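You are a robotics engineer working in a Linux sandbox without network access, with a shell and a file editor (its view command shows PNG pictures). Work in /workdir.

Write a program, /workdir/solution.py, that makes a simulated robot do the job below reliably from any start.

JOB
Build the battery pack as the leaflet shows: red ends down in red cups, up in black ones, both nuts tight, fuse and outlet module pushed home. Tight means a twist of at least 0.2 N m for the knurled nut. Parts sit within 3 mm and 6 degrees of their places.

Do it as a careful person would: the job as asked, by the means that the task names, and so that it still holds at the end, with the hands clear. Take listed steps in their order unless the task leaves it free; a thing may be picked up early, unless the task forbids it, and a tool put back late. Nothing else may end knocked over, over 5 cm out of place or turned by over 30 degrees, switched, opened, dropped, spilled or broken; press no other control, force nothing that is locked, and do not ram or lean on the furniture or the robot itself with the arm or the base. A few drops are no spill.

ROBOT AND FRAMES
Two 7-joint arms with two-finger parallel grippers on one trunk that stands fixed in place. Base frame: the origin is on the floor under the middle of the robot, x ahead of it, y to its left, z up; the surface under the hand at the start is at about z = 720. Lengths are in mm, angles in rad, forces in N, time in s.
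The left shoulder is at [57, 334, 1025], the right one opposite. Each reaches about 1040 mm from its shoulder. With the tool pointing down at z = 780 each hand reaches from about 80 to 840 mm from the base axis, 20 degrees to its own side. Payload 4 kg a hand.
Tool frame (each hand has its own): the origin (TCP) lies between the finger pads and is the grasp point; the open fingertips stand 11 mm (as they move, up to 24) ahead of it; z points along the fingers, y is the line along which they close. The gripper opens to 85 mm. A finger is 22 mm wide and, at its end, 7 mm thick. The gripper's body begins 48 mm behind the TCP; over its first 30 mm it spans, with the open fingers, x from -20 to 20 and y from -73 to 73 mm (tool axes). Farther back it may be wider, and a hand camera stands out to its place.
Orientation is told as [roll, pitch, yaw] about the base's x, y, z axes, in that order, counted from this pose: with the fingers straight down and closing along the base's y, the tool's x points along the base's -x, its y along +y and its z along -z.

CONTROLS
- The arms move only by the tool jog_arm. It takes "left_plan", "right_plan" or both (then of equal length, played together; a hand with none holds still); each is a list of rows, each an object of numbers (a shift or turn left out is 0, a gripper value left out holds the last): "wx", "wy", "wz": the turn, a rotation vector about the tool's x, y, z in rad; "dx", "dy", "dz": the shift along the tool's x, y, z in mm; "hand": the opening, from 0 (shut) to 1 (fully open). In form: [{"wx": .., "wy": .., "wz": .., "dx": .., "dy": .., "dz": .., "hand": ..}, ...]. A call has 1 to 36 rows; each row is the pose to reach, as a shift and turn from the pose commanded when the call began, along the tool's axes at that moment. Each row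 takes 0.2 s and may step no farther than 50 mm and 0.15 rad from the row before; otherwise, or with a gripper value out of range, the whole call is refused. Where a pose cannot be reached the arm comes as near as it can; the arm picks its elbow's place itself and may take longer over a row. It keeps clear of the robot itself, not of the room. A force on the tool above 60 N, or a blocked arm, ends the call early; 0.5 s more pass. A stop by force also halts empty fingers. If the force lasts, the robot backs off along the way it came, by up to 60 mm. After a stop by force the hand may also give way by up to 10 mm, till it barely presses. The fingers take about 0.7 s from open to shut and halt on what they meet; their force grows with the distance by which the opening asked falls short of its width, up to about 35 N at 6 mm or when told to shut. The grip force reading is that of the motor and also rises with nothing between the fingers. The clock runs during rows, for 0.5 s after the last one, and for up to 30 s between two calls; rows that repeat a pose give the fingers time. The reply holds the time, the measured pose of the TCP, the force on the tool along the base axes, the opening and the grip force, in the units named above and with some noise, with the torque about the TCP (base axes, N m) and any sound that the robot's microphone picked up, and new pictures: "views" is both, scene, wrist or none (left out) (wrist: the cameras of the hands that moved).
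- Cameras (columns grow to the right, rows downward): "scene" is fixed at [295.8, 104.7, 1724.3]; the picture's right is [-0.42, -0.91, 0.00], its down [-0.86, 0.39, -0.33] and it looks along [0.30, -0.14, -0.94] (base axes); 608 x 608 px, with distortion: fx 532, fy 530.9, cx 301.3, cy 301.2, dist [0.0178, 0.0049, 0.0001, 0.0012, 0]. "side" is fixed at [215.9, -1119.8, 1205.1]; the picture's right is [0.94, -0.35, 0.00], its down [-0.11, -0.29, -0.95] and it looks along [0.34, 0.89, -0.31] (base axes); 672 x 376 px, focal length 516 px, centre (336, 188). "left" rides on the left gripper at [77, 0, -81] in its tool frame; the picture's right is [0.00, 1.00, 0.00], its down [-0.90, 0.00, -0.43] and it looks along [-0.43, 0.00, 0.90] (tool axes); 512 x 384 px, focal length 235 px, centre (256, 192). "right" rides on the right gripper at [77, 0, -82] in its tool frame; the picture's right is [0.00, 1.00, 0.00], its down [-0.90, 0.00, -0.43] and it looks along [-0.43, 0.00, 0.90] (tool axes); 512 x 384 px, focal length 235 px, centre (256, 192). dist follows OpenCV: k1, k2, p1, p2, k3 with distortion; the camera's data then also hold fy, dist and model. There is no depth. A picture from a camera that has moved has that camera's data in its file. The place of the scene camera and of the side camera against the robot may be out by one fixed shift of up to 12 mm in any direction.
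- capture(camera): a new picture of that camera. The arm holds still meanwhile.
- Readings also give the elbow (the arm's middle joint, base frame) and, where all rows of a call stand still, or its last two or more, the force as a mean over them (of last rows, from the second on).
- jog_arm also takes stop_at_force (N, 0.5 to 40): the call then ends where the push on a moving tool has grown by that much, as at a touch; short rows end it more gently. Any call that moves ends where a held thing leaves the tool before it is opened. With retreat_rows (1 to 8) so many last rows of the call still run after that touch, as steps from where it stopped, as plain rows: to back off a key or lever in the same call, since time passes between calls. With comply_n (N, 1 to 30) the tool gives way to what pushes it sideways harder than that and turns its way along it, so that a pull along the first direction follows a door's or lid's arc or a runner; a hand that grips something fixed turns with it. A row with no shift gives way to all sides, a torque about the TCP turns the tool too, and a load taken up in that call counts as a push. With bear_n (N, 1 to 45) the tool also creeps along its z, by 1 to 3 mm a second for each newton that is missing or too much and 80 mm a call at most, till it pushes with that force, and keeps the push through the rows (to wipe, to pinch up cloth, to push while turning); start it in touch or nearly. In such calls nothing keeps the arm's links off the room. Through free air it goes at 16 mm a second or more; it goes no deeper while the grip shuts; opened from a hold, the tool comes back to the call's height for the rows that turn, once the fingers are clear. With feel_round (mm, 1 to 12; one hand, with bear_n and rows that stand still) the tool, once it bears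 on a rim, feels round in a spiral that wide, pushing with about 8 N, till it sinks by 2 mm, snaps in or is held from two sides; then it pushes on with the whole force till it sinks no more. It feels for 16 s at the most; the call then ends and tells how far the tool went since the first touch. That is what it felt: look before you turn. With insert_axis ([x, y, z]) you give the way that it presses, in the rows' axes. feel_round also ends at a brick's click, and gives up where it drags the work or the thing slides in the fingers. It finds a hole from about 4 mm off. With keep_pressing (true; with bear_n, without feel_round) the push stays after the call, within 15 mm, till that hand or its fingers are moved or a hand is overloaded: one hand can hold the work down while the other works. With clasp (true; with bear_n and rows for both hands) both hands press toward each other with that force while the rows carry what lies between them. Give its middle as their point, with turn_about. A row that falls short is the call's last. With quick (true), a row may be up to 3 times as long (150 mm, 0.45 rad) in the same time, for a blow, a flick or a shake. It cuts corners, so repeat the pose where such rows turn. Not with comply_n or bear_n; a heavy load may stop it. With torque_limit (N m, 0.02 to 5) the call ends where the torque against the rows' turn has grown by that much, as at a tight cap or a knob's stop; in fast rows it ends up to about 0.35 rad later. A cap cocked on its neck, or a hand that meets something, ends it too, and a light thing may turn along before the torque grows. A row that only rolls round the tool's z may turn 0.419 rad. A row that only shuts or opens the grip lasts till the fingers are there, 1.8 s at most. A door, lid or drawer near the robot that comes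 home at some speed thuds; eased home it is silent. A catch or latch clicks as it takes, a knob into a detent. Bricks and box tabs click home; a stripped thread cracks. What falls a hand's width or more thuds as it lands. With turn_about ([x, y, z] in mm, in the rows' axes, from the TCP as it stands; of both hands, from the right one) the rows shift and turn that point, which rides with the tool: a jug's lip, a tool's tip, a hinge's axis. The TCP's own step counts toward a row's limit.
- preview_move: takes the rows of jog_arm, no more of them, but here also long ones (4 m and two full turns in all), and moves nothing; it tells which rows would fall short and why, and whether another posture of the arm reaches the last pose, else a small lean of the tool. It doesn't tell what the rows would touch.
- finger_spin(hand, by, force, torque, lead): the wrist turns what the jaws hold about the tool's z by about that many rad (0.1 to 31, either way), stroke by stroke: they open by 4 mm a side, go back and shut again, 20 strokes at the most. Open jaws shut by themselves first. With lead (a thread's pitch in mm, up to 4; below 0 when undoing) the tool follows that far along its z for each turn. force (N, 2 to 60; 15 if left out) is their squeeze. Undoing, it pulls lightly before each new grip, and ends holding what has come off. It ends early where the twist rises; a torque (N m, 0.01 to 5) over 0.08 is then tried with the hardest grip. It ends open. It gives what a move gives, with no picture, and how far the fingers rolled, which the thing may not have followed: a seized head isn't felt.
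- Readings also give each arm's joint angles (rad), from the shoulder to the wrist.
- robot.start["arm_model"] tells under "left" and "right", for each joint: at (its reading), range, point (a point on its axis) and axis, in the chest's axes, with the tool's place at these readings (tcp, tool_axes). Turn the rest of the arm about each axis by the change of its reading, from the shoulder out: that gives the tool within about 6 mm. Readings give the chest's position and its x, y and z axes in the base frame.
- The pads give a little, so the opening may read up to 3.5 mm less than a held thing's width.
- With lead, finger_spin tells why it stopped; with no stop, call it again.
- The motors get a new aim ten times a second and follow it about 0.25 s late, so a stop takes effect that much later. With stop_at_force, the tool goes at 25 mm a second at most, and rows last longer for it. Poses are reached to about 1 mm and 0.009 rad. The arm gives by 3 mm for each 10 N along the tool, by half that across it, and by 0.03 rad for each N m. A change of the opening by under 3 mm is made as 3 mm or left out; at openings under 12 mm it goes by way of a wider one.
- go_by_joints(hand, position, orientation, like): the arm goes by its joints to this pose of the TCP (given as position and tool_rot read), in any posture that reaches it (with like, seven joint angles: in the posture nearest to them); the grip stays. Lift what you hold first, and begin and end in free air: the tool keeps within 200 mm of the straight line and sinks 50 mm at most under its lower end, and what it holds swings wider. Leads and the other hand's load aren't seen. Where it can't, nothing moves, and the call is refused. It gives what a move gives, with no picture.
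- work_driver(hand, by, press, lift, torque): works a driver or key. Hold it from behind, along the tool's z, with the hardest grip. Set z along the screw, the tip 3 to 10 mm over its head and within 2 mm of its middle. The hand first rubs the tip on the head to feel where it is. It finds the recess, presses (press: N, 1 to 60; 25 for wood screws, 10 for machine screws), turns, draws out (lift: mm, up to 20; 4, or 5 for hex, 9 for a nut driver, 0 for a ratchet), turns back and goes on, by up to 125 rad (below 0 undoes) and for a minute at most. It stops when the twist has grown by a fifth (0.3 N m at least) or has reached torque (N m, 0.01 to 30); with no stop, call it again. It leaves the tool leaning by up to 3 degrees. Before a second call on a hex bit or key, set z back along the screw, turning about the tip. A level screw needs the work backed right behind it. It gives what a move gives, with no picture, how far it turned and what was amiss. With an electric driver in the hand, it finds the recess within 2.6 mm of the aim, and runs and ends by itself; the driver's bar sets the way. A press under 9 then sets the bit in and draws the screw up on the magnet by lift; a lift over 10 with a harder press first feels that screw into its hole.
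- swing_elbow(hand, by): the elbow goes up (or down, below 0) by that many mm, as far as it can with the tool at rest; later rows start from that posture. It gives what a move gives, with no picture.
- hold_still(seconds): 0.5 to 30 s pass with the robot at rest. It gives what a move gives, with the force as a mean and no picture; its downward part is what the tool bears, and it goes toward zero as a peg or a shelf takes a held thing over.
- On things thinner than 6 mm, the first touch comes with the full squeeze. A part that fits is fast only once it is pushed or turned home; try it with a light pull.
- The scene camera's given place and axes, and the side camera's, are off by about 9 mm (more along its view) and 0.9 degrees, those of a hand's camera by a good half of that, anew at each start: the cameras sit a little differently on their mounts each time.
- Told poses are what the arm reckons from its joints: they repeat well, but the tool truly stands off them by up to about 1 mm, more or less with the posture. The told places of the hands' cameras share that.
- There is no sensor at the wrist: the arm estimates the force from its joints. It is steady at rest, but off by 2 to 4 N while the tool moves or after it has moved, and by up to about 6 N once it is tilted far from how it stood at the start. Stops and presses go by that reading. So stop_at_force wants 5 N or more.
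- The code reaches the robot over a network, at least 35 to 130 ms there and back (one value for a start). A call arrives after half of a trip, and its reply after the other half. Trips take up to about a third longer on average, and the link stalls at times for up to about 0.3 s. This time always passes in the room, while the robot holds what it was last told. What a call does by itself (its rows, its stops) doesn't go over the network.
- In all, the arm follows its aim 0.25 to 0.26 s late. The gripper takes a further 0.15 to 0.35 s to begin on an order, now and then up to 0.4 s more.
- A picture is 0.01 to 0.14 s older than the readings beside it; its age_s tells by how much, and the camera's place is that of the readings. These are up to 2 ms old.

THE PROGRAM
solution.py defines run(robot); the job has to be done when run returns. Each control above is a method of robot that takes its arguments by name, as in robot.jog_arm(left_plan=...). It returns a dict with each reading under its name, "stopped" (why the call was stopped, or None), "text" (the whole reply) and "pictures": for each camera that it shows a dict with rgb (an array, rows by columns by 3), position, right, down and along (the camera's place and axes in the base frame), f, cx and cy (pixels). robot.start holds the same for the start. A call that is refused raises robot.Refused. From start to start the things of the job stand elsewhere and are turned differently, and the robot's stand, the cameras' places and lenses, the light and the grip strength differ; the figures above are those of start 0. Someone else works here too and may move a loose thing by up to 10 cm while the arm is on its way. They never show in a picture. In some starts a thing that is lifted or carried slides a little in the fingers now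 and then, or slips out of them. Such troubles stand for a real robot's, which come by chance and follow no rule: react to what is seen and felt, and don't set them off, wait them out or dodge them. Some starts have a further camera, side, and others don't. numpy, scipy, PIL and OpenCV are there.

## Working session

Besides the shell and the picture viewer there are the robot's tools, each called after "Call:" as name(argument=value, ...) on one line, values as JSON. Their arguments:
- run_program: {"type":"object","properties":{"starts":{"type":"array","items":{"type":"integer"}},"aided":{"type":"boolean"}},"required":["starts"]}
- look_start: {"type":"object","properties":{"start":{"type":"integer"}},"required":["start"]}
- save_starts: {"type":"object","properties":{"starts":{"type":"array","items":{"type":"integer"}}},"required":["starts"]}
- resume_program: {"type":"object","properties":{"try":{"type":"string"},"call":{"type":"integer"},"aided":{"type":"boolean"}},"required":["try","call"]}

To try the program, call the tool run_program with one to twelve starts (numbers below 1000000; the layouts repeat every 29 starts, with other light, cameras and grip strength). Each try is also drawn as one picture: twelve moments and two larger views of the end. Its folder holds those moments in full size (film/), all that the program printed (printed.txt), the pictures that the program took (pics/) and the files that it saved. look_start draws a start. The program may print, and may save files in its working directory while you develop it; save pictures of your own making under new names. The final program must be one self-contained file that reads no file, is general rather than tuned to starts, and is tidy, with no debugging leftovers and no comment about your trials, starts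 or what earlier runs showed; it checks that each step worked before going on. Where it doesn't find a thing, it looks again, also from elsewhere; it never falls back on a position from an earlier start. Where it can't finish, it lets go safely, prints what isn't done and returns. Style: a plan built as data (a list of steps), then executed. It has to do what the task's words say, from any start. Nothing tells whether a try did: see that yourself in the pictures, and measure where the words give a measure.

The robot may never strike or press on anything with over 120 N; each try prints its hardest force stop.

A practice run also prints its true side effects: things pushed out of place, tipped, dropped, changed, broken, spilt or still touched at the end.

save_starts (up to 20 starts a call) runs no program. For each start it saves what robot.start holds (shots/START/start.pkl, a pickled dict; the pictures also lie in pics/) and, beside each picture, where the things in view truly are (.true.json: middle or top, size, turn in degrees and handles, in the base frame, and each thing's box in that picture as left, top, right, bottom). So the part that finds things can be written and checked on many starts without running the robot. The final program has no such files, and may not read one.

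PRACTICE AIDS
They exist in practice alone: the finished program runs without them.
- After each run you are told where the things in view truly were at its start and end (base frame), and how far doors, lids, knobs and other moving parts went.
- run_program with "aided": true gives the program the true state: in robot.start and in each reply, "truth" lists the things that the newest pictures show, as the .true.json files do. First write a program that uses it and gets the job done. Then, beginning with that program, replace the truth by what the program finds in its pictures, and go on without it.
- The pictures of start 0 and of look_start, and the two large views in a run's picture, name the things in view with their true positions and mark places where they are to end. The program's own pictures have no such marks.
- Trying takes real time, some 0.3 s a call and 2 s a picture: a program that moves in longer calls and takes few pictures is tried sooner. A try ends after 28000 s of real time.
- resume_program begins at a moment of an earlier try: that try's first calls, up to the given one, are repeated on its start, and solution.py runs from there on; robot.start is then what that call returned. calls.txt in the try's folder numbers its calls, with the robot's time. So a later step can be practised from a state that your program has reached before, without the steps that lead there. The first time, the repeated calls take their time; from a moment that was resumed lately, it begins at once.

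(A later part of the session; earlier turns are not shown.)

```bash
cd /workdir; cat src/50_arms.py; cat dev/x9.py; cat dev/build.py
```

```text
# ---------------------------------------------------------------------------
# The arms, and moving them.
# ---------------------------------------------------------------------------

DOWN = turn(Y, 180)
FULL_OPENING = 85.0
REACH = 729.0
ROW_SHIFT, ROW_TURN = 65.0, 13.0
# The arm does not see the room, and tilting the hand drives the elbow outward: it is raised again after each leg.
LEG_TILT, MOST_SPLAY, LEFTMOST_WRIST = 30.0, 60.0, 550.0
CRUISE = TABLE_HEIGHT + MAT_THICKNESS + CELL.high[2] + 14
HAND_BALLS = np.array([[0, 0, 5, 30], [0, 0, -50, 70], [0, 0, -120, 60], [80, 0, -120, 50], [0, 0, -210, 55], [0, 0, -300, 55]])


class Trouble(Exception):
    """A move or a check went wrong; the step may be tried again."""


def facing(heading, tilt):
    """A tool that leans from straight down toward a heading, with its camera on that side."""
    return turn(Z, heading) @ turn(Y, -tilt) @ DOWN @ turn(Z, 180)


def camera_pose(picture):
    axes = np.c_[picture["right"], picture["down"], picture["along"]]
    return pose(picture["position"], Rotation.from_matrix(axes).as_matrix())


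def signed_angle(a, b, axis):
    return np.arctan2((np.cross(a, b) * axis).sum(-1), (a * b).sum(-1))


class Arm:
    """One arm: its build, its readings, the pose that it was last told, and what it holds."""

    def __init__(self, name, start):
        self.name, self.side = name, 1 if name == "left" else -1
        self.error, self.load, self.width, self.checks = np.eye(4), None, None, 0
        self.read(start)
        self.aim = self.told
        self.told_mount = inv(self.told) @ camera_pose(start["pictures"][name])
        self.mount = Mount(self.told_mount)
        model, straight, points = start["arm_model"][name], np.eye(4), []
        for at, point, axis in zip(model["at"], model["point"], model["axis"]):
            points.append(apply(straight, point))
            straight = straight @ about(point, turn(axis, -np.degrees(at)))
        chest = pose(start["chest position"], np.transpose(start["chest axes"]))
        self.shoulder = apply(chest, np.r_[points[0][:2], points[1][2]])
        self.upper, self.fore, self.hand = np.diff([p[2] for p in points[1::2] + [apply(straight, model["tcp"])]])

    def read(self, reply):
        axes = Rotation.from_euler("xyz", reply[self.name + "_tool_rot"]).as_matrix()
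        self.told = pose(reply[self.name + "_position"], axes) @ DOWN
        self.opening, self.elbow = reply[self.name + "_opening"], np.array(reply[self.name + "_elbow"])
        self.joints = np.array(reply[self.name + "_joint angles"])

    @property
    def tool(self):
        """Where the tool truly stands, going by the last look."""
        return self.told @ self.error

    @property
    def target(self):
        """Where the tool is truly held to."""
        return self.aim @ self.error

    @property
    def splay(self):
        """How far the elbow stands outward from over the line between shoulder and wrist."""
        return self.side * unit(np.cross(Z, self.spans(self.told))) @ (self.elbow - self.shoulder)

    def spans(self, tools):
        """From the shoulder to the wrist, for some tool poses."""
        return tools[..., :3, 3] - self.hand * tools[..., :3, 2] - self.shoulder

    def posture(self, tools):
        """With the elbow up: the wrist's distance, its bend, and the turns of the joints before and after the bend."""
        span = self.spans(tools)
        distance, out = norm(span, axis=-1), unit(span)
        along = (self.upper ** 2 - self.fore ** 2 + distance[..., None] ** 2) / (2 * distance[..., None])
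        hinge = unit(np.cross(Z, out))
        forearm = unit(span - along * out - np.sqrt(np.maximum(self.upper ** 2 - along ** 2, 0)) * np.cross(out, hinge))
        pointing = tools[..., :3, 2]
        bend = unit(np.cross(forearm, pointing))
        bend *= np.where((bend * hinge).sum(-1, keepdims=True) < -0.5, -1, 1)
        return (distance, signed_angle(forearm, pointing, bend),
                signed_angle(hinge, bend, forearm), signed_angle(-bend, tools[..., :3, 1], pointing))

    def joint_angles(self, tool):
        """The joint angles for a tool pose, with the elbow up."""
        (x, y, z), (distance, bend, before, after) = self.spans(tool), self.posture(tool)
        at_shoulder, at_wrist = (np.arccos(np.clip((a * a + distance ** 2 - b * b) / (2 * a * distance), -1, 1))
                                 for a, b in ((self.upper, self.fore), (self.fore, self.upper)))
        return np.array([-self.side * np.arctan2(y, x), np.arccos(z / distance) - at_shoulder, 0,
                         at_shoulder + at_wrist, self.side * before, bend, self.side * after]).tolist()

    def strain(self, tools, reserve=0):
        """What it costs to take each tool pose: infinite where the arm cannot, or not with some mm in reserve."""
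        distance, bend, _, roll = self.posture(tools)
        distance, bend, roll = distance + reserve, np.abs(bend) + reserve / 200, np.abs(roll) + reserve / 200
        cost = 0.6 * ramp(distance, 695, REACH) ** 2 + 0.1 * roll + 1.5 * ramp(roll, 1.9, 2.7) + 2 * ramp(bend, 1.7, 2.0)
        wrist = (self.spans(tools) + self.shoulder)[..., 1]
        possible = (distance < REACH) & (distance > 320) & (roll < 2.75) & (bend < 2.0) & (wrist < LEFTMOST_WRIST)
        return np.where(possible, cost + 2.5 * ramp(-self.side * wrist, 0, 250), np.inf)

    def within_reach(self, tool):
        """The tool pose, leant about its TCP as far as the arm needs it."""
        inward = self.shoulder - tool[:3, 3]
        most = (inward @ inward + self.hand ** 2 - REACH ** 2) / (2 * norm(inward) * self.hand)
        lean = angle(-tool[:3, 2], inward) - np.degrees(np.arccos(np.clip(most, -1, 1)))
        return about(tool[:3, 3], turn(np.cross(-tool[:3, 2], inward), max(lean, 0))) @ tool

    def windings(self, goal):
        """The extra turns with which the tool can roll to a pose, the one that suits the last joint first."""
        def last_joint(extra):
            _, _, before, after = self.posture(between(self.target, goal, np.linspace(0, 1, 25), extra))
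            total = np.unwrap(before + after)
            return abs(self.side * (self.joints[4] + self.joints[6]) + total[-1] - total[0] - before[-1])

        return sorted((0, 1, -1), key=last_joint)[:2]

    def bulk(self, opening):
        """Points on the hand and its load, in the tool frame."""
        load = [apply(self.load.pose, self.load.shape.hull[::3])] if self.load else []
        return np.vstack([*hand_points(2 * round(opening / 2)), *load])

    def looking_at(self, point, distance, attitude):
        """The pose of a tool in that attitude whose camera looks at a point from that distance."""
        return self.within_reach(pose(point - apply(attitude @ self.told_mount, distance * Z)) @ attitude)

    @property
    def rest(self):
        return shift(450, self.side * 470, 980) @ facing(-self.side * 20, 0)


def stretch(A, B, most_shift, most_turn=6.0, extra=0):
    """Row poses from A to B."""
    fine = between(A, B, np.linspace(0, 1, 5), extra)
    distance, degrees = np.sum([gap(a, b) for a, b in zip(fine, fine[1:])], 0)
    count = max(1, int(np.ceil(max(distance / most_shift, degrees / most_turn))))
    return list(between(A, B, np.arange(1, count + 1) / count, extra))


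def nearest_approach(paths):
    """How near two hands come on paths of equal length."""
    a, b = (np.array([apply(tool, HAND_BALLS[:, :3]) for tool in path]) for path in paths)
    return (norm(a[:, :, None] - b[:, None], axis=-1) - HAND_BALLS[:, 3] - HAND_BALLS[:, 3:]).min()


class Body:
    """Both arms, and all calls to the robot."""

    def __init__(self, robot):
        self.robot, self.arms = robot, [Arm(name, robot.start) for name in ("left", "right")]

    @property
    def holder(self):
        return next((arm for arm in self.arms if arm.load), None)

    def other(self, arm):
        return self.arms[arm is self.arms[0]]

    def call(self, control, **arguments):
        try:
            reply = getattr(self.robot, control)(**arguments)
        except self.robot.Refused as refusal:
            raise Trouble(f"{control} was refused: {refusal}") from None
        if "left_position" in reply:
            for arm in self.arms:
                arm.read(reply)
        return reply

    def work(self, arm, control, **arguments):
        """Calls a control that moves an arm to a pose of its own choosing."""
        reply = self.call(control, hand=arm.name, **arguments)
        arm.aim = arm.told
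        return reply

    @staticmethod
    def rows(arm, path, openings=()):
        rows, before = [], np.zeros(3)
        for tool, opening in itertools.zip_longest(path, openings):
            move = untwist(inv(arm.aim) @ tool @ inv(arm.error))
            move[3:] = before = min((move[3:], move[3:] - 2 * np.pi * unit(move[3:])), key=lambda w: norm(w - before))
            rows.append(dict(zip(("dx", "dy", "dz", "wx", "wy", "wz"), move.tolist())))
            if opening is not None:
                rows[-1]["hand"] = float(np.clip(opening / FULL_OPENING, 0, 1))
        return rows

    def play(self, paths, openings=None, **options):
        """Moves the arms through row poses. With options, the caller expects a touch; else a stop is trouble."""
        free, openings = not set(options) - {"quick"}, openings or {}
        while True:
            plans = {arm: self.rows(arm, path, openings.get(arm, ())) for arm, path in paths.items()}
            turned = np.max([[norm([row["wx"], row["wy"], row["wz"]]) for row in plan] for plan in plans.values()], 0)
            tilted = np.max([[angle(arm.target[:3, 2], tool[:3, 2]) for tool in path] for arm, path in paths.items()], 0)
            count = int(min([36, len(turned), *np.flatnonzero((turned > 3.6) | (tilted > LEG_TILT)).clip(1)]))
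            reply = self.call("jog_arm", **{arm.name + "_plan": plan[:count] for arm, plan in plans.items()}, **options)
            for arm, path in paths.items():
                wanted = path[count - 1] @ inv(arm.error)
                astray = reply["stopped"] or "bear_n" in options or free and max(gap(wanted, arm.told)) > 3
                arm.aim = arm.told if astray else between(wanted, arm.told, [0.4 * free])[0]
            for arm in self.arms:
                if arm.load and arm.opening < arm.width - 5.5:
                    arm.load = None
                    raise Trouble("the part slipped out of the fingers")
            if free and reply["stopped"]:
                raise Trouble(reply["stopped"])
            for arm in paths:
                if "quick" in options and arm.splay > MOST_SPLAY:
                    self.work(arm, "swing_elbow", by=300)
            if reply["stopped"] or count == len(turned):
                return reply
            paths = {arm: path[count:] for arm, path in paths.items()}
            openings = {arm: values[count:] for arm, values in openings.items()}

    def glide(self, arm, goal, step=30.0, **options):
        """A short, straight move."""
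        return self.play({arm: stretch(arm.target, goal, step)}, **options)

    def rise(self, arm, *heights):
        self.play({arm: [arm.within_reach(shift(z=height) @ arm.target) for height in heights]})

    def grip(self, arm, opening):
        self.call("jog_arm", **{arm.name + "_plan": [{"hand": float(np.clip(opening / FULL_OPENING, 0, 1))}]})

    def look(self, arm):
        picture = self.call("capture", camera=arm.name)["pictures"][arm.name]
        return View(picture, arm.mount, arm.told, arm.opening)

    @staticmethod
    def course(arm, goal, opening, relief, extra):
        """Row poses and openings that take a hand up, over all that is in the way, and down to a pose."""
        start, last_opening = arm.target, arm.opening if opening is None else opening
        over = between(start, goal, np.linspace(0, 1, 31), extra)
        rises = relief.excess(over, arm.bulk(max(last_opening, arm.opening)), 16) + 16
        if norm(goal[:2, 3] - start[:2, 3]) > 25:
            rises = np.maximum(rises, CRUISE - (arm.bulk(last_opening) @ over[:, 2, :3].T).min(0) - over[:, 2, 3])
        level = (over[:, 2, 3] + rises)[rises > 0].max(initial=0)
        first, last = (shift(z=max(level - tool[2, 3], 0)) @ tool for tool in (start, goal))
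        up = stretch(start, first, 40) if first[2, 3] > start[2, 3] else []
        if up and gap(start, up[0])[0] > 15:
            up.insert(0, shift(z=8) @ start)
        down = stretch(last, goal, 40) if last[2, 3] > goal[2, 3] else []
        path = up + stretch(first, last, ROW_SHIFT, ROW_TURN, extra) + down
        openings = [None] * len(up) + [opening] * (len(path) - len(up))
        return [arm.within_reach(tool) for tool in path], openings

    def travel(self, goals, relief):
        """Takes hands to poses in free air; `goals` has a pose and an opening for each. An idle hand makes way."""
        goals = {arm: (goal, None if arm.load else opening) for arm, (goal, opening) in goals.items()}
        arm, other = next(iter(goals)), self.other(next(iter(goals)))
        if other not in goals:
            path = between(arm.target, goals[arm][0], np.linspace(0, 1, 9))
            if nearest_approach([path, [other.target] * 9]) < 130 and gap(other.target, other.rest)[0] > 10:
                goals[other] = other.rest, None
        for extras in itertools.product(*(each.windings(goal) for each, (goal, _) in goals.items())):
            courses = {each: self.course(each, *goals[each], relief, extra) for each, extra in zip(goals, extras)}
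            paths, openings = self.timed(courses)
            thinned = {each: path[::-1][::1 + len(path) // 37][::-1] for each, path in paths.items()}
            preview = self.call("preview_move", **{each.name + "_plan": self.rows(each, thinned[each]) for each in paths})
            if "fall short" not in preview["text"]:
                self.play(paths, openings, quick=True)
                break
        else:
            for each in reversed(goals):
                self.detour(each, *goals[each], relief)
        for each, (goal, opening) in goals.items():
            if max(gap(each.tool, each.within_reach(goal))) > 6:
                raise Trouble(f"the {each.name} hand did not get there")
            if opening is not None and abs(each.opening - opening) > 3:
                self.grip(each, opening)

    @staticmethod
    def timed(courses):
        """Paths and openings of equal length, in which one hand waits for as long as the other is in its way."""
        options = []
        for lead in either_way(max(len(path) for path, _ in courses.values()) + 1, 2) if len(courses) > 1 else [0]:
            waits = dict(zip(courses, (int(max(lead, 0)), int(max(-lead, 0)))))
            length = max(waits[arm] + len(path) for arm, (path, _) in courses.items())
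            paths = {arm: ([arm.target] * waits[arm] + path + path[-1:] * length)[:length] for arm, (path, _) in courses.items()}
            openings = {arm: ([None] * waits[arm] + values + [None] * length)[:length] for arm, (_, values) in courses.items()}
            options.append((min(nearest_approach(paths.values()), 40) - abs(lead) if len(paths) > 1 else 0, paths, openings))
        return max(options, key=lambda option: option[0])[1:]

    def detour(self, arm, goal, opening, relief):
        """Goes to a pose by the joints, well above everything, where rows cannot get there."""
        level = max(relief.excess(tool[None], arm.bulk(FULL_OPENING), 120)[0] + tool[2, 3] for tool in (arm.target, goal))
        first, last = (arm.within_reach(shift(z=np.clip(level + 70 - tool[2, 3], 0, 170)) @ tool) for tool in (arm.target, goal))
        self.play({arm: [arm.within_reach(tool) for tool in stretch(arm.target, shift(z=first[2, 3] - arm.target[2, 3]) @ arm.target, 30)]})
        self.work(arm, "go_by_joints", position=last[:3, 3].tolist(), like=arm.joint_angles(last),
                  orientation=Rotation.from_matrix((last @ DOWN)[:3, :3]).as_euler("xyz").tolist())
        if opening is not None:
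            self.grip(arm, opening)
        self.glide(arm, arm.within_reach(goal))

@wrap(Body, 'work')
def _(old, self, arm, control, **k):
    r = old(self, arm, control, **k)
    if control == 'finger_spin':
        b = P['b']; e = arm.error; b.glance(arm, b.scene.pack); arm.error = e
        log('   SPUN base', tw(b.scene.pack[0].pose)[[0, 1, 5]], 'lean %.1f padtilt %.1f' % (angle(arm.tool[:3, 2], -Z), np.degrees(arm.tool[2, 1])), r['text'][:0])
    return r
def experiment(s, robot):
    only('nut 1'); _run(robot)
import sys,glob,pickle,os,base64,zlib
src=''.join(open(f).read() for f in sorted(glob.glob('/workdir/src/*.py')))
def items(f):
    out=[]
    with open(f,'rb') as h:
        while True:
            try: out.append(pickle.load(h))
            except EOFError: return out
if __name__=='__main__':
    if len(sys.argv)>1:
        pf='/workdir/dev/prints.pkl'
        pr=pickle.load(open(pf,'rb')) if os.path.exists(pf) else {}
        for d in glob.glob('/workdir/shots/*/start.pkl'):
            n=int(d.split('/')[-2])
            if n not in pr.values(): st=pickle.load(open(d,'rb')); pr[tuple(map(float,st['left_position']))+tuple(map(float,st['right_position']))]=n
        pickle.dump(pr,open(pf,'wb'))
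        src+=open('/workdir/dev/probe.py').read()+'PRINTS = %r\n'%pr
        if sys.argv[1]!='-': src+=open('/workdir/dev/'+sys.argv[1]).read()
        if len(sys.argv)>2:
            run,n=sys.argv[2],int(sys.argv[3]); st=[s for s in items(f'/workdir/runs/{run}/states.pkl') if s and s['n']==n][-1]
            src+='RESUME = %r\n'%base64.b64encode(zlib.compress(pickle.dumps((items(f'/workdir/runs/{run}/start.pkl')[0],st))))
    open('/workdir/solution.py','w').write(src); compile(src,'solution.py','exec')
```

```bash
cd /workdir; cat dev/probe.py; grep -n "NUT\b" src/20_shapes.py; grep -n "RODS\|BOARD_TOP\|ROD_TOP" src/20_shapes.py | head; grep -n "def fingertip" -A8 src/*.py; grep -n "finger_spin" runs/020_start77/log.txt | cut -c1-700 | head -12
```

```text
# ===== development probe =====
import pickle, time, os, traceback, builtins, base64, zlib
np.set_printoptions(precision=2, suppress=True, linewidth=220)
LOG = open('log.txt', 'w')
def log(*a):
    LOG.write(' '.join(map(str, a)) + '\n'); LOG.flush()
def print(*a):
    log('!!', *a); builtins.print(*a)
SH = {s.name: s for s in PARTS}
P = dict(n=0, clock=0, pic=None, k=0, b=None)
def tw(T):
    v = untwist(T); return np.r_[v[:3], np.degrees(v[3:])].round(2)
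def dump_state(b):
    S = b.scene
    if not S.mat: return None
    th = lambda t: (t.shape.name, t.pose, t.askew, t.gripped, t.seat)
    return dict(n=P['n'], mat=S.mat.pose, fixtures=[tuple(f) for f in S.fixtures], things=[th(t) for t in S.things],
                pack=[S.things.index(t) for t in S.pack], fitted={k: S.things.index(t) for k, t in b.fitted.items() if t in S.things}, stale=b.stale, done=set(b.done),
                arms=[dict(mount=a.mount.pose, gain=a.mount.gain, aim=a.aim, told=a.told, error=a.error, load=th(a.load) if a.load else None, width=a.width, opening=a.opening) for a in b.body.arms])
def restore(b, d, told=False):
    S = b.scene
    def th(e):
        t = Thing(SH[e[0]], e[1]); t.askew, t.gripped, t.seat = e[2:]; return t
    S.mat = Thing(MAT, d['mat']); S.fixtures = [Solid(*f) for f in d['fixtures']]; S.things = [th(e) for e in d['things']]
    S.pack = [S.things[i] for i in d['pack']]; b.fitted = {k: S.things[i] for k, i in d['fitted'].items()}; b.stale = d['stale']; b.done = set(d['done']); P['n'] = d['n']
    for a, e in zip(b.body.arms, d['arms']):
        a.mount.gain = e['gain']; a.mount.pose, a.aim, a.error, a.width = e['mount'], e['aim'], e['error'], e['width']; a.load = th(e['load']) if e['load'] else None
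        if told: a.told, a.opening = e['told'], e['opening']
def wrap(cls, name):
    def deco(f):
        old = getattr(cls, name)
        setattr(cls, name, lambda *a, **k: f(old, *a, **k))
    return deco
def save(name, obj):
    with open(name, 'ab') as f: pickle.dump(obj, f)
@wrap(Body, 'call')
def _(old, self, control, **k):
    before = {a: a.told for a in self.arms}; P['n'] += 1
    try: r = old(self, control, **k)
    except Trouble as e: log('   #%d' % P['n'], control, 'REFUSED', e); raise
    if control == 'capture':
        P['pic'] = r['pictures'][k['camera']]; return r
    if control == 'preview_move':
        if 'fall short' in r['text']: log('   preview', r['text'][:300])
        return r
    P['clock'] = r['clock']
    opts = {x: (np.round(y, 2).tolist() if not isinstance(y, (str, bool)) else y) for x, y in k.items() if not x.endswith('_plan')}
    out = '   #%d t%.1f %s %s' % (P['n'], r['clock'], control[:11], opts or '')
    for a in self.arms:
        rows = k.get(a.name + '_plan')
        if rows or k.get('hand') == a.name:
            err = ''
            if rows:
                w = a.aim @ twist([rows[-1].get(x, 0) for x in ('dx', 'dy', 'dz', 'wx', 'wy', 'wz')])
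                err = 'r%d e%s/%.2f' % (len(rows), (a.told[:3, 3] - w[:3, 3]).round(1), gap(w, a.told)[1])
            out += ' %s %s %s F%s o%.1f' % (a.name[0].upper(), a.told[:3, 3].round(1), err, np.array(r[a.name + '_force']), a.opening)
            if k.get('quick') or control != 'jog_arm': out += ' q7 %.1f E%s' % (a.joints[6], np.round(r[a.name + '_elbow']).astype(int))
    log(out)
    extra = {x: r[x] for x in r if not x.startswith(('left', 'right', 'chest', 'stopped')) and x not in ('text', 'clock', 'pictures')}
    if extra or (r['stopped'] and 'as was asked' not in r['stopped']) or 'reach' in r['text']:
        log('      >', (r['stopped'] or '').split(';')[0][:150], extra, 'REACH' if 'reach' in r['text'] else '') if control != 'swing_elbow' or r['stopped'] else 0
    elif r['stopped']: log('      > touch')
    return r
@wrap(Body, 'look')
def _(old, self, arm):
    v = old(self, arm); v.rgb = P['pic']['rgb']; P['k'] += 1; v.k = P['k']; P['view'] = v
    pic = dict(P['pic']); pic['rgb'] = cv2.imencode('.png', v.rgb)[1]
    save('views.pkl', dict(k=v.k, n=P['n'], arm=arm.name, pic=pic, tool=v.tool, opening=v.opening, state=dump_state(P['b'])))
    return v
def overlay(view, traces, label):
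    im = cv2.resize(view.rgb, None, fx=2, fy=2, interpolation=cv2.INTER_CUBIC)
    for t in traces:
        for q in (t.laid()[1] + .5) * 2 - .5:
            x, y = int(round(q[0])), int(round(q[1]))
            if 0 < x < 1024 and 0 < y < 768: im[y, x] = (0, 255, 255) if t.carried_along else (255, 0, 255)
    cv2.putText(im, label, (5, 22), 0, 0.7, (255, 255, 0), 2)
    cv2.imwrite('g%03d.jpg' % view.k, im[..., ::-1], [1, 92])
@wrap(Scene, 'follow')
def _(old, self, view, things, *a, **k):
    p = things[0].pose; m = old(self, view, things, *a, **k)
    if P.get('quiet'): return m
    log('   v%d follow %s merit %.2f moved %s %.2f err %s' % (view.k, things[0].shape.name, m, (things[0].pose[:3, 3] - p[:3, 3]).round(2), gap(p, things[0].pose)[1], tw(view.error.pose)[:3])); return m
@wrap(Scene, 'turn_round')
def _(old, self, view, thing):
    P['quiet'] = True; r = old(self, view, thing); P['quiet'] = False
    if r: log('   TURNED ROUND', thing.shape.name)
    return r
@wrap(Scene, 'fit_load')
def _(old, self, views, load):
    g = load.gripped; near, far = old(self, views, load); f = shift(z=fingertip(views[0].opening) - 8); off = lambda p: tw(inv(f) @ p @ inv(g) @ f)[[0, 1, 2, 4]]
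    log('   v%d %s %s merit %.2f off %s' % (views[0].k, 'EXAM' if views[1:] else 'load', load.shape.name, near[0], off(near[1])), 'far %.2f %s' % (far[0], off(far[1])) if far[0] > near[0] + .03 or views[1:] else '')
    if views[1:]:
        t = Thing(load.shape, views[0].hand @ (far if far[0] > near[0] + .04 else near)[1])
        for v in views: overlay(v, [Trace(v, t, Solids(moved(views[0].hand, gripper(views[0].opening)[:11])))], '%d exam' % v.k)
    return near, far
@wrap(Builder, 'glance')
def _(old, self, arm, things, *a, **k):
    try: return old(self, arm, things, *a, **k)
    finally:
        v = P['view']; hid = moved(v.hand @ arm.load.pose, arm.load.shape.solids) if arm.load else []
        tr = [Trace(v, t, Solids(self.scene.solids(t) + hid)) for t in things] + ([Trace(v, arm.load, Solids(self.scene.solids()), True)] if arm.load else [])
        overlay(v, [t for t in tr if len(t.rows)], '%d %s' % (v.k, P.get('step', '')))
@wrap(Router, 'next_move')
def _(old, self, *a):
    t = time.process_time(); m = old(self, *a)
    if m.kind: log(' MOVE', m.kind, m.arm.name, 'cost %.1f' % m.cost, m.tool[:3, 3].round(1), 'z', m.tool[:3, 2], 'y', m.tool[:3, 1], m.width, '%.1fs' % (time.process_time() - t))
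    return m
@wrap(Builder, 'advance')
def _(old, self, step):
    if P.get('step') != step.name: log('STEP', step.name, 't%.0f' % P['clock'], 'call', P['n'])
    P['step'] = step.name; save('states.pkl', dump_state(self)); return old(self, step)
@wrap(Builder, 'take_stock')
def _(old, self):
    old(self); S = self.scene
    log('STOCK missing', [s.name for s in S.missing(PARTS, [a.load for a in self.body.arms if a.load])], ' '.join('%s%s%s' % (t.shape.name[:4], t.middle.round().astype(int), '' if t.pose[2, 2] > .99 else '/%.0f' % angle(t.pose[:3, 2], Z)) for t in S.loose))
    if P.get('hook'): P.pop('hook')(self)
@wrap(Builder, '__init__')
def _(old, self, robot):
    if RESUME:
        start0, state = pickle.loads(zlib.decompress(base64.b64decode(RESUME)))
        class R0: start = start0
        old(self, R0); self.body.robot = robot
        restore(self, state, True)
        if 'left_position' in robot.start:
            for a in self.body.arms: a.read(robot.start)
    else:
        old(self, robot)
        st = dict(robot.start); st['pictures'] = {c: {x: y for x, y in p.items() if x != 'rgb'} for c, p in st['pictures'].items()}; P['start'] = st
    save('start.pkl', P.get('start') or start0)
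    P['b'] = self
_run = run
def run(robot):
    global PLAN
    s = PRINTS.get(tuple(robot.start.get('left_position', ())) + tuple(robot.start.get('right_position', ())))
    log('start', s, os.path.exists('/workdir/src'))
    try: experiment(s, robot)
    except Exception: log(traceback.format_exc()); builtins.print(traceback.format_exc()[-900:])
    log('END t%.0f calls %d' % (P['clock'], P['n'])); builtins.print('END t%.0f calls %d' % (P['clock'], P['n']))
def only(*names):
    PLAN[:] = [st for st in PLAN if any(st.name.startswith(n) for n in names)]
def experiment(s, robot): _run(robot)
RESUME = None
_miss = Builder.miss
def miss(arm, tool):
    m = _miss(arm, tool); log('   miss %.2f' % m, tw(inv(pose(tool[:3, 3])) @ arm.tool @ inv(tool) @ pose(tool[:3, 3]))); return m
Builder.miss = staticmethod(miss)
@wrap(Builder, 'sink')
def _(old, self, arm, level, *a):
    p = arm.tool; h = old(self, arm, level, *a); log('   sink h %.1f drift %s' % (h, (arm.tool - p)[:2, 3].round(1))); return h
@wrap(Scene, 'bears_out')
def _(old, self, view, thing, exactly):
    r = old(self, view, thing, exactly)
    if r is False or thing in self.pack:
        t = Trace(view, thing, Solids(self.solids(thing))); log('   v%d bears %s %s share %.2f' % (view.k, thing.shape.name, r, t.share), t.agreement() if len(t.rows) else '', thing.middle.round())
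    return r
@wrap(Builder, 'take_hold')
def _(old, self, arm, thing, place, width):
    if arm is not None and self.body.other(arm).load: log('   offered moved', (place[:3, 3] - (self.body.other(arm).tool @ thing.pose)[:3, 3]).round(2))
    return old(self, arm, thing, place, width)
@wrap(Builder, 'gauge')
def _(old, self, arm, nut):
    h = old(self, arm, nut); log('   GAUGE %.2f' % h, 'base', tw(self.scene.pack[0].pose)); return h
131:NUT = Shape(
87:RODS = (78, -78)
88:BOARD_TOP, ROD_TOP = 90.0, 104.5
93:    + [cylinder(0, y, 3, 9.7, ROD_TOP) for y in RODS],
110:    [box(0, 0, 59, 180, 0, 10, "yellow")] + [cylinder(0, y, 9, 10, 20, "yellow") for y in RODS]
112:    [bore(x, y, 10, 9.8, "yellow") for x, y, _ in CUPS] + [bore(0, y, 20, 3.4, "yellow") for y in RODS],
128:    [bore(0, y, 5.3, 3.4, "green") for y in RODS],
src/20_shapes.py:148:def fingertip(opening):
src/20_shapes.py-149-    """How far the fingertips stand ahead of the TCP."""
src/20_shapes.py-150-    return np.sqrt(57.5 ** 2 - (opening / 2 - 5.7) ** 2) - 33.1
src/20_shapes.py-151-
src/20_shapes.py-152-
src/20_shapes.py-153-def pads(opening):
src/20_shapes.py-154-    tip = fingertip(opening)
src/20_shapes.py-155-    return [box(0, side * (opening / 2 + 3.75), 22, 7.5, tip - 37.5, tip, "black") for side in (-1, 1)]
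src/20_shapes.py-156-
569:   #459 t697.1 finger_spin {'hand': 'right', 'by': 31, 'force': 15, 'torque': 0.33, 'lead': 1.0} R [717.1 -11.5 850.1]  F[-3.6  0.5 -0.2] o37.9 q7 -2.7 E[ 420 -148 1146]
572:   #461 t780.0 finger_spin {'hand': 'right', 'by': 31, 'force': 15, 'torque': 0.33, 'lead': 1.0} R [715.3 -10.7 848.1]  F[-1.1 -0.9 -0.6] o38.9 q7 -1.4 E[ 420 -155 1155]
575:   #463 t824.8 finger_spin {'hand': 'right', 'by': 31, 'force': 15, 'torque': 0.33, 'lead': 1.0} R [710.9 -11.8 848.2]  F[-0.9 -1.  -1.8] o39.6 q7 -1.1 E[ 415 -154 1166]
613:   #489 t915.2 finger_spin {'hand': 'right', 'by': 31, 'force': 15, 'torque': 0.33, 'lead': 1.0} R [ 719.1 -163.2  851.8]  F[-2.6  0.6 -0.6] o38.9 q7 -2.7 E[ 409 -195 1217]
616:   #491 t988.3 finger_spin {'hand': 'right', 'by': 31, 'force': 15, 'torque': 0.33, 'lead': 1.0} R [ 719.  -163.4  851.1]  F[-0.2 -0.7 -0.2] o38.9 q7 -2.7 E[ 407 -193 1220]
619:   #493 t1029.2 finger_spin {'hand': 'right', 'by': 31, 'force': 15, 'torque': 0.33, 'lead': 1.0} R [ 719.3 -164.   851. ]  F[-1.   0.6 -1.2] o39.1 q7 -0.8 E[ 418 -234 1224]
```

```bash
cd /workdir; cat src/10_geometry.py | sed -n 1,130p; cat dev/t60.py; ls runs | tail -8
```

```text
import contextlib
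import functools
import itertools
import re
from collections import namedtuple

import cv2
import numpy as np
from scipy import ndimage
from scipy.spatial.transform import Rotation

# ---------------------------------------------------------------------------
# Geometry. Poses are 4 x 4 matrices; lengths are in mm.
# ---------------------------------------------------------------------------

X, Y, Z = np.eye(3)
norm = np.linalg.norm
inv = np.linalg.inv


def unit(v):
    return np.asarray(v, float) / (norm(v, axis=-1, keepdims=True) + 1e-12)


def pose(position=(0, 0, 0), axes=None):
    T = np.eye(4)
    T[:3, 3] = position
    if axes is not None:
        T[:3, :3] = axes
    return T


def shift(x=0.0, y=0.0, z=0.0):
    return pose((x, y, z))


def twist(v):
    """The pose with shift v[:3] and rotation vector v[3:]."""
    return pose(v[:3], cv2.Rodrigues(np.array(v[3:], float))[0])


def untwist(T):
    return np.r_[T[:3, 3], Rotation.from_matrix(T[:3, :3]).as_rotvec()]


def turn(axis, degrees):
    return twist(np.r_[0, 0, 0, unit(axis) * np.radians(degrees)])


def about(point, T):
    """The motion T, taken about a point instead of the origin."""
    return pose(point) @ T @ pose(-np.asarray(point, float))


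def apply(T, points):
    return np.asarray(points, float) @ T[:3, :3].T + T[:3, 3]


def angle(a, b):
    return float(np.degrees(np.arccos(np.clip(unit(a) @ unit(b), -1, 1))))


def gap(A, B):
    """Distance (mm) and angle (degrees) between two poses."""
    v = untwist(inv(A) @ B)
    return norm(v[:3]), np.degrees(norm(v[3:]))


def aligning(a, b):
    """The least turn that takes direction a to direction b."""
    axis = np.cross(a, b)
    return turn(axis if norm(axis) > 1e-6 else np.cross(a, [0.3, 0.5, 0.8]), angle(a, b))


def between(A, B, shares, extra=0):
    """Poses on the way from A to B: z swings the shortest way, and the roll about it takes `extra` more turns."""
    relative = inv(A) @ B
    swing = aligning(Z, relative[:3, 2])
    rolled = inv(swing) @ relative
    swing, roll = untwist(swing)[3:], np.degrees(np.arctan2(rolled[1, 0], rolled[0, 0])) + 360 * extra
    return np.array([A @ twist(share * np.r_[relative[:3, 3], swing]) @ turn(Z, share * roll) for share in shares])


def spaced(low, high, step):
    """Middles of equal pieces, about `step` long, of a span."""
    n = max(1, int(round((high - low) / step)))
    return low + (np.arange(n) + 0.5) * (high - low) / n


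def grid(*spans):
    """Every combination of one value from each span, as rows."""
    return np.stack(np.meshgrid(*spans, indexing="ij"), -1).reshape(-1, len(spans)).astype(float)


def batches(rows, most):
    return np.array_split(rows, 1 + len(rows) // most)


def ramp(value, low, high):
    """0 at `low`, 1 at `high`, and level beyond them."""
    return np.clip((value - low) / (high - low), 0, 1)


Solid = namedtuple("Solid", "round frame half colour")


def box(x, y, length, width, low, high, colour=None):
    return Solid(False, shift(x, y, (low + high) / 2), np.array([length, width, high - low]) / 2, colour)


def cylinder(x, y, radius, low, high, colour=None):
    return Solid(True, shift(x, y, (low + high) / 2), np.array([radius, radius, (high - low) / 2]), colour)


def moved(T, solids):
    return [s._replace(frame=T @ s.frame) for s in solids]


class Solids:
    """A set of boxes and cylinders that answers distance and line-of-sight questions."""

    def __init__(self, solids):
        self.items = list(solids)
        frames = np.array([s.frame for s in self.items]).reshape(-1, 4, 4)
        self.axes, self.centres = frames[:, :3, :3], frames[:, :3, 3]
        self.half = np.array([s.half for s in self.items]).reshape(-1, 3)
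        self.round = np.array([s.round for s in self.items], bool)
        self.extent = np.einsum("mij,mj->mi", np.abs(self.axes), self.half)

    def bounds(self):
import re,glob,sys,numpy as np
np.set_printoptions(precision=1,suppress=True,linewidth=200)
num=lambda s:np.array([float(x) for x in re.findall(r'-?\d+\.?\d*',s)])
for d in sorted(sum([glob.glob('/workdir/runs/'+a+'*') for a in sys.argv[1:]],[])):
    L=open(d+'/log.txt').read().split('\n'); G=[i for i,l in enumerate(L) if 'GAUGE' in l]; out=''
    for i,j in zip(G[::2],G[1::2]):
        a,b=num(L[i].split('base')[1]),num(L[j].split('base')[1]); sp=[l for l in L[i:j] if 'finger_spin' in l]
        if not sp: continue
        first=next(l for l in L[i:j] if 'jog_arm' in l); p0=num(re.search(r' [LR] \[([^]]*)\]',first)[1]); p1=num(re.search(r' [LR] \[([^]]*)\]',sp[-1])[1])
        mv=[l for l in L[:i] if 'MOVE deliver' in l][-1]; z=num(re.search(r' z \[([^]]*)\]',mv)[1])
        out+=' | %s y%4.0f lean %.0f n%d base %s hand %s'%('R' if 'right' in sp[0] else 'L',p0[1],np.degrees(np.arccos(min(1,np.sqrt(1-z[0]**2-z[1]**2)))),len(sp),(b-a)[[0,1,5]],(p1-p0)[:2])
    print(d[-2:],'baseY %.0f'%a[1] if G else '',out[:170])
020_start76
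020_start77
020_start78
020_start79
020_start87
020_start88
020_start89
021_start77
```

```bash
cd /workdir; python dev/t60.py 019 020; sed -n 560,625p runs/020_start77/log.txt | cut -c1-260; sed -n 131,135p src/20_shapes.py
```

```text
61 baseY -140  | R y -63 lean 2 n3 base [ 0.   0.8 -0.2] hand [0.2 0.9] | R y-217 lean 0 n4 base [-0.2 -0.3 -0.1] hand [-1.2 -0.8]
62 baseY -89  | R y -13 lean 6 n4 base [-1.1  0.6  0.3] hand [-0.6  0.9] | R y-167 lean 0 n4 base [-0.4 -0.4  0.1] hand [-0.5 -0.5]
63 baseY -140  | R y -63 lean 2 n3 base [-0.4 -0.1 -0.2] hand [0.4 0.3] | R y-218 lean 0 n3 base [-0.6  0.   0.2] hand [ 0.5 -0.7]
64 baseY -192  | R y-115 lean 0 n3 base [ 0.2 -0.2 -0.4] hand [0.3 0.6] | R y-269 lean 0 n3 base [ 0.  -0.3  0. ] hand [-0.3 -0.7]
65 baseY -41  | L y  38 lean 4 n3 base [-0.2 -0.1  0. ] hand [-0.1  0.1] | R y-119 lean 0 n4 base [-0.3 -0.4 -0.2] hand [-0.4 -0.5]
66 baseY -89  | R y -13 lean 6 n3 base [-1.1  1.   0.5] hand [-1.4  1.3] | R y-168 lean 0 n3 base [-0.1 -0.2 -0.2] hand [-0.4  0.3]
67 baseY -139  | R y -62 lean 2 n6 base [ 0.6  0.4 -0.8] hand [1.3 0.4] | R y-217 lean 0 n4 base [-0.6 -0.6  0.3] hand [-0.1 -0.8]
68 baseY -38  | L y  39 lean 4 n3 base [ 0.9  1.1 -1. ] hand [1.9 2.9] | R y-116 lean 0 n3 base [-0.5  0.2 -0.1] hand [-0.7 -0.4]
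69 baseY -140  | R y -63 lean 2 n3 base [ 0.1  0.6 -0.2] hand [0.1 1.2] | R y-218 lean 0 n3 base [-0.4 -0.2  0.2] hand [-0.5 -0.1]
70 baseY -89  | R y -12 lean 6 n3 base [-2.1  1.1  0.7] hand [-3.   0.7] | R y-167 lean 0 n3 base [-0.5 -0.8 -0. ] hand [-0.1 -0.2]
71 baseY 11  | L y  86 lean 0 n4 base [ 0.1  0.6 -0.4] hand [0.  1.3] | R y -67 lean 2 n3 base [-0.2  0.   0.1] hand [ 0.2 -0.8]
72 baseY -89  | R y -13 lean 6 n3 base [-2.9  2.   1.2] hand [-4.9  1.2] | R y-167 lean 0 n3 base [-0.4 -0.3  0.1] hand [ 0.5 -0.7]
73 baseY -38  | L y  38 lean 4 n3 base [ 3.   1.1 -1.8] hand [5.2 1.2] | R y-116 lean 0 n3 base [-0.5 -0.2 -0.3] hand [-1.  -1.1]
74 baseY -189  | R y-112 lean 0 n3 base [-0.1  0.2 -0.1] hand [0.6 0.4] | R y-268 lean 0 n3 base [ 0.2 -0.1  0.1] hand [-0.2 -0.1]
75 baseY -88  | R y -13 lean 6 n3 base [-2.3  2.3  2. ] hand [-5.5  2.7] | R y-167 lean 0 n3 base [-0.5 -0.5  0.1] hand [-0.6 -0.1]
76 baseY -88  | R y -13 lean 6 n3 base [-3.1  1.7  1.3] hand [-4.4  2.3] | R y-166 lean 0 n3 base [-0.2 -0.2 -0.1] hand [-1.1 -0.2]
77 baseY -85  | R y -13 lean 6 n3 base [-7.2  4.1  3.5] hand [-7.7  1.1] | R y-163 lean 0 n3 base [-0.3  0.  -0. ] hand [ 0.1 -0.9]
78 baseY -190  | R y-113 lean 0 n3 base [ 0.1  0.6 -0.2] hand [0.1 0.2] | R y-268 lean 0 n4 base [-0.2 -0.8 -0.1] hand [-0.7 -0.7]
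79 baseY -89  | R y -13 lean 6 n3 base [-1.6  0.8  1. ] hand [-2.1  1.3] | R y-167 lean 0 n7 base [-0.8  0.7 -0.3] hand [-1.2 -0.8] | R y-168 lean 0 n7 base [-0.5  0.   0. ] hand [-1.
87 baseY -40  | L y  37 lean 4 n7 base [-0.2  0.9 -0. ] hand [0.3 2.1] | R y-118 lean 0 n3 base [-1.1 -0.5 -0.2] hand [-0.7 -0.2]
88 baseY -90  | R y -14 lean 6 n3 base [-1.9  1.5  0.8] hand [-2.2  1. ] | R y-168 lean 0 n3 base [-0.6 -0.1  0.2] hand [-1.1 -0.6]
89 baseY -39  | L y  37 lean 4 n3 base [0.1 0.8 0. ] hand [1.2 1.3] | R y-117 lean 0 n3 base [-0.7 -0.1  0.2] hand [-0.6 -0.1]
   #451 t627.2 jog_arm  R [717.  -13.8 896.5] r3 e[-1.4 -0.7 -0.4]/0.06 F[-1.  -2.  -0.2] o40.4
   v132 follow base merit 0.44 moved [-0.2   0.29  0.  ] 0.04 err [ 0.12  0.01 -0.52]
   v132 bears nut True share 1.00 [0.82 0.97] [719. -12. 835.]
   #454 t629.7 jog_arm {'quick': True} R [718.1 -12.5 877.4] r4 e[-0.2  0.4  0.1]/0.37 F[-1.  -1.9 -1.3] o37.2 q7 0.6 E[ 416 -157 1167]
   v133 follow base merit 0.67 moved [0.81 0.34 0.  ] 0.11 err [-0.01 -0.01 -0.05]
   #456 t631.1 jog_arm  R [718.5 -12.9 866.7] r3 e[-0.3 -0.2 -0.1]/0.53 F[-1.8 -1.2 -2. ] o37.2
   v134 follow base merit 0.68 moved [-0.07  0.14  0.  ] 0.01 err [ 0.01  0.02 -0.14]
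   GAUGE 5.50 base [720.32 -89.82 732.     0.     0.     0.26]
   #458 t632.9 jog_arm {'stop_at_force': 10} R [718.6 -12.9 853.8] r4 e[-0.2 -0.2  0.1]/0.28 F[-0.7  0.1  0. ] o37.2
   #459 t697.1 finger_spin {'hand': 'right', 'by': 31, 'force': 15, 'torque': 0.33, 'lead': 1.0} R [717.1 -11.5 850.1]  F[-3.6  0.5 -0.2] o37.9 q7 -2.7 E[ 420 -148 1146]
      >  {'fingers rolled': 15.882, 'strokes': 6} 
   #460 t697.9 jog_arm  R [717.8 -11.9 850.2] r1 e[-1.   0.8  0.1]/0.51 F[-3.5  0.8 -0.2] o37.9
   #461 t780.0 finger_spin {'hand': 'right', 'by': 31, 'force': 15, 'torque': 0.33, 'lead': 1.0} R [715.3 -10.7 848.1]  F[-1.1 -0.9 -0.6] o38.9 q7 -1.4 E[ 420 -155 1155]
      >  {'fingers rolled': 14.416, 'strokes': 7} 
   #462 t780.8 jog_arm  R [718.9 -13.2 849.1] r1 e[ 0.1 -0.5  1. ]/0.29 F[-1.2 -0.4 -1. ] o38.9
   #463 t824.8 finger_spin {'hand': 'right', 'by': 31, 'force': 15, 'torque': 0.33, 'lead': 1.0} R [710.9 -11.8 848.2]  F[-0.9 -1.  -1.8] o39.6 q7 -1.1 E[ 415 -154 1166]
      > the twist at the wrist rose to the torque asked for {'fingers rolled': 4.433, 'strokes': 5} 
   #464 t825.7 jog_arm  R [710.8 -11.8 862.4] r2 e[-0.1  0.   0.2]/0.11 F[-0.7 -2.1 -1.9] o39.6
   v135 follow base merit 0.45 moved [-7.2   4.09  0.  ] 3.48 err [ 0.05 -0.05 -0.41]
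   GAUGE 2.00 base [713.11 -85.72 732.     0.     0.     3.74]
   #466 t827.0 jog_arm  R [710.5 -12.3 889.7] r1 e[-0.4 -0.5 -0.6]/0.16 F[-1.6 -1.7 -2.6] o39.6
   v136 follow base merit 0.54 moved [-0.4   0.08  0.  ] 0.50 err [ 0.06 -0.06 -0.52]
   v136 bears nut True share 1.00 [0.57 0.46] [707.  -8. 831.]
STEP nut 2 t827 call 467
 MOVE fetch right cost 0.1 [ 535.8 -233.5  756.9] z [ 0. -0. -1.] y [-0.5  -0.87  0.  ] 26.0 0.1s
   #469 t830.5 jog_arm {'quick': True} R [ 537.  -234.2  789.1] r8 e[ 1.3 -0.7 -1.1]/0.51 F[-1.3 -0.3 -0.8] o46.4 q7 -0.7 E[ 337 -277 1337]
   v137 follow nut merit 0.61 moved [0.62 0.36 0.  ] 0.22 err [-0.01  0.01 -0.03]
   #471 t832.6 jog_arm {'stop_at_force': 10} R [ 537.1 -233.5  756.5] r5 e[ 0.7 -0.4 -0.4]/0.21 F[-0.2 -1.  -0.6] o46.4
   #472 t834.5 jog_arm  R [ 537.2 -233.3  756.9] r1 e[ 0.8 -0.2 -0. ]/0.13 F[ 0.1 -1.4 -0.2] o25.6
 MOVE deliver right cost 0.0 [ 719.2 -163.2  852.4] z [ 0.  0. -1.] y [ 0.33 -0.94  0.  ] None 0.0s
   #474 t837.6 jog_arm {'quick': True} R [ 719.8 -162.6  875.9] r10 e[0.6 0.5 0.5]/0.12 F[-1.2 -0.3  0. ] o25.6 q7 0.0 E[ 422 -259 1227]
   v138 load nut merit 0.88 off [-0.77  0.15 -0.29 -0.2 ] 
   v138 follow base merit 0.58 moved [0.17 0.76 0.  ] 0.02 err [-0.01  0.01  0.26]
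   #476 t839.5 jog_arm {'stop_at_force': 10} R [ 720.  -162.1  864.4] r4 e[ 0.  -0.1 -0. ]/0.33 F[-1.6 -1.4 -0.4] o25.6
   v139 load nut merit 0.84 off [-0.76  0.14 -0.29 -0.21] 
   v139 follow base merit 0.63 moved [-0.12 -0.01  0.  ] 0.01 err [0.   0.   0.27]
   miss 0.07 [ 0.16 -0.05 11.99  0.06  0.27 -0.19]
   #478 t841.9 jog_arm {'stop_at_force': 7.0} R [ 720.2 -162.7  859.7] r9 e[ 0.2 -0.6 12.9]/0.13 F[-2.3 -2.2  0.3] o25.6
      > touch
   sink h 7.3 drift [ 0.2 -0.6]
   #479 t844.1 jog_arm {'stop_at_force': 7.0} R [ 719.9 -163.5  851.5] r7 e[-0.3 -0.8  4.7]/0.33 F[-2.8 -3.7  1. ] o25.6
      > touch
   sink h -0.9 drift [-0.3 -0.8]
   #480 t845.5 jog_arm  R [ 720.4 -162.3  851.5] r1 e[0.5 1.2 0. ]/0.11 F[-1.1 -2.2 -0.4] o40.0
   #481 t846.7 jog_arm  R [ 719.8 -162.1  893.8] r3 e[-0.1  1.4  0.3]/0.00 F[-2.1 -1.4  0.2] o40.0
   v140 follow base merit 0.56 moved [ 0.14 -0.18  0.  ] 0.15 err [-0.01 -0.01  0.43]
   v140 bears nut True share 1.00 [0.74 0.94] [ 719. -163.  835.]
   #484 t849.2 jog_arm {'quick': True} R [ 719.1 -162.2  878.8] r3 e[0.1 1.2 0.5]/0.22 F[ 0.1 -0.6 -0.4] o37.2 q7 -0.3 E[ 420 -253 1229]
   v141 follow base merit 0.58 moved [-0.06 -0.13  0.  ] 0.01 err [-0.   -0.    0.29]
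   #486 t850.9 jog_arm  R [ 719.3 -163.2  866.9] r3 e[ 0.4  0.3 -0.2]/0.22 F[-0.3 -1.  -1. ] o37.2
   v142 follow base merit 0.62 moved [ 0.34 -0.12  0.  ] 0.00 err [-0.01 -0.    0.46]
   GAUGE 5.75 base [713.18 -85.31 732.     0.     0.     4.36]
   #488 t852.7 jog_arm {'stop_at_force': 10} R [ 719.2 -163.1  854. ] r4 e[ 0.3  0.4 -0.3]/0.21 F[-0.7  0.2 -0.5] o37.2
   #489 t915.2 finger_spin {'hand': 'right', 'by': 31, 'force': 15, 'torque': 0.33, 'lead': 1.0} R [ 719.1 -163.2  851.8]  F[-2.6  0.6 -0.6] o38.9 q7 -2.7 E[ 409 -195 1217]
      >  {'fingers rolled': 15.184, 'strokes': 6} 
   #490 t916.0 jog_arm  R [ 719.1 -163.3  851.8] r1 e[ 0.3  0.2 -0. ]/0.34 F[-2.1  1.  -0.3] o38.9
   #491 t988.3 finger_spin {'hand': 'right', 'by': 31, 'force': 15, 'torque': 0.33, 'lead': 1.0} R [ 719.  -163.4  851.1]  F[-0.2 -0.7 -0.2] o38.9 q7 -2.7 E[ 407 -193 1220]
      >  {'fingers rolled': 15.708, 'strokes': 6} 
   #492 t989.0 jog_arm  R [ 719.1 -163.5  850.7] r1 e[ 0.3 -0.  -0.4]/0.19 F[-1.1 -0.7 -0.1] o38.9
   #493 t1029.2 finger_spin {'hand': 'right', 'by': 31, 'force': 15, 'torque': 0.33, 'lead': 1.0} R [ 719.3 -164.   851. ]  F[-1.   0.6 -1.2] o39.1 q7 -0.8 E[ 418 -234 1224]
      > the twist at the wrist rose to the torque asked for {'fingers rolled': 4.712, 'strokes': 4} 
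   #494 t1030.2 jog_arm  R [ 718.7 -164.   865.3] r2 e[-0.6  0.   0.3]/0.00 F[-1.2  0.1 -1.4] o39.1
   v143 follow base merit 0.54 moved [-0.35  0.04  0.  ] 0.03 err [ 0.01 -0.    0.25]
   GAUGE -0.50 base [712.83 -85.28 732.     0.     0.     4.32]
   #496 t1031.3 jog_arm  R [ 719.3 -164.3  893. ] r1 e[ 0.2 -0.3 -0.1]/0.00 F[-2.9 -1.3 -1.5] o39.1
   v144 follow base merit 0.57 moved [0.06 0.13 0.  ] 0.08 err [-0.    0.    0.19]
NUT = Shape(
    "nut", [cylinder(0, 0, 13, 3, 15, "knurl"), cylinder(0, 0, 7, 0, 3)],
    [bore(0, 0, z, 3, "metal") for z in (0, 15)],
    rests=(UPRIGHT, UPSIDE_DOWN, ON_SIDE), fold=ROUND, step=2, handle=0,
)
```

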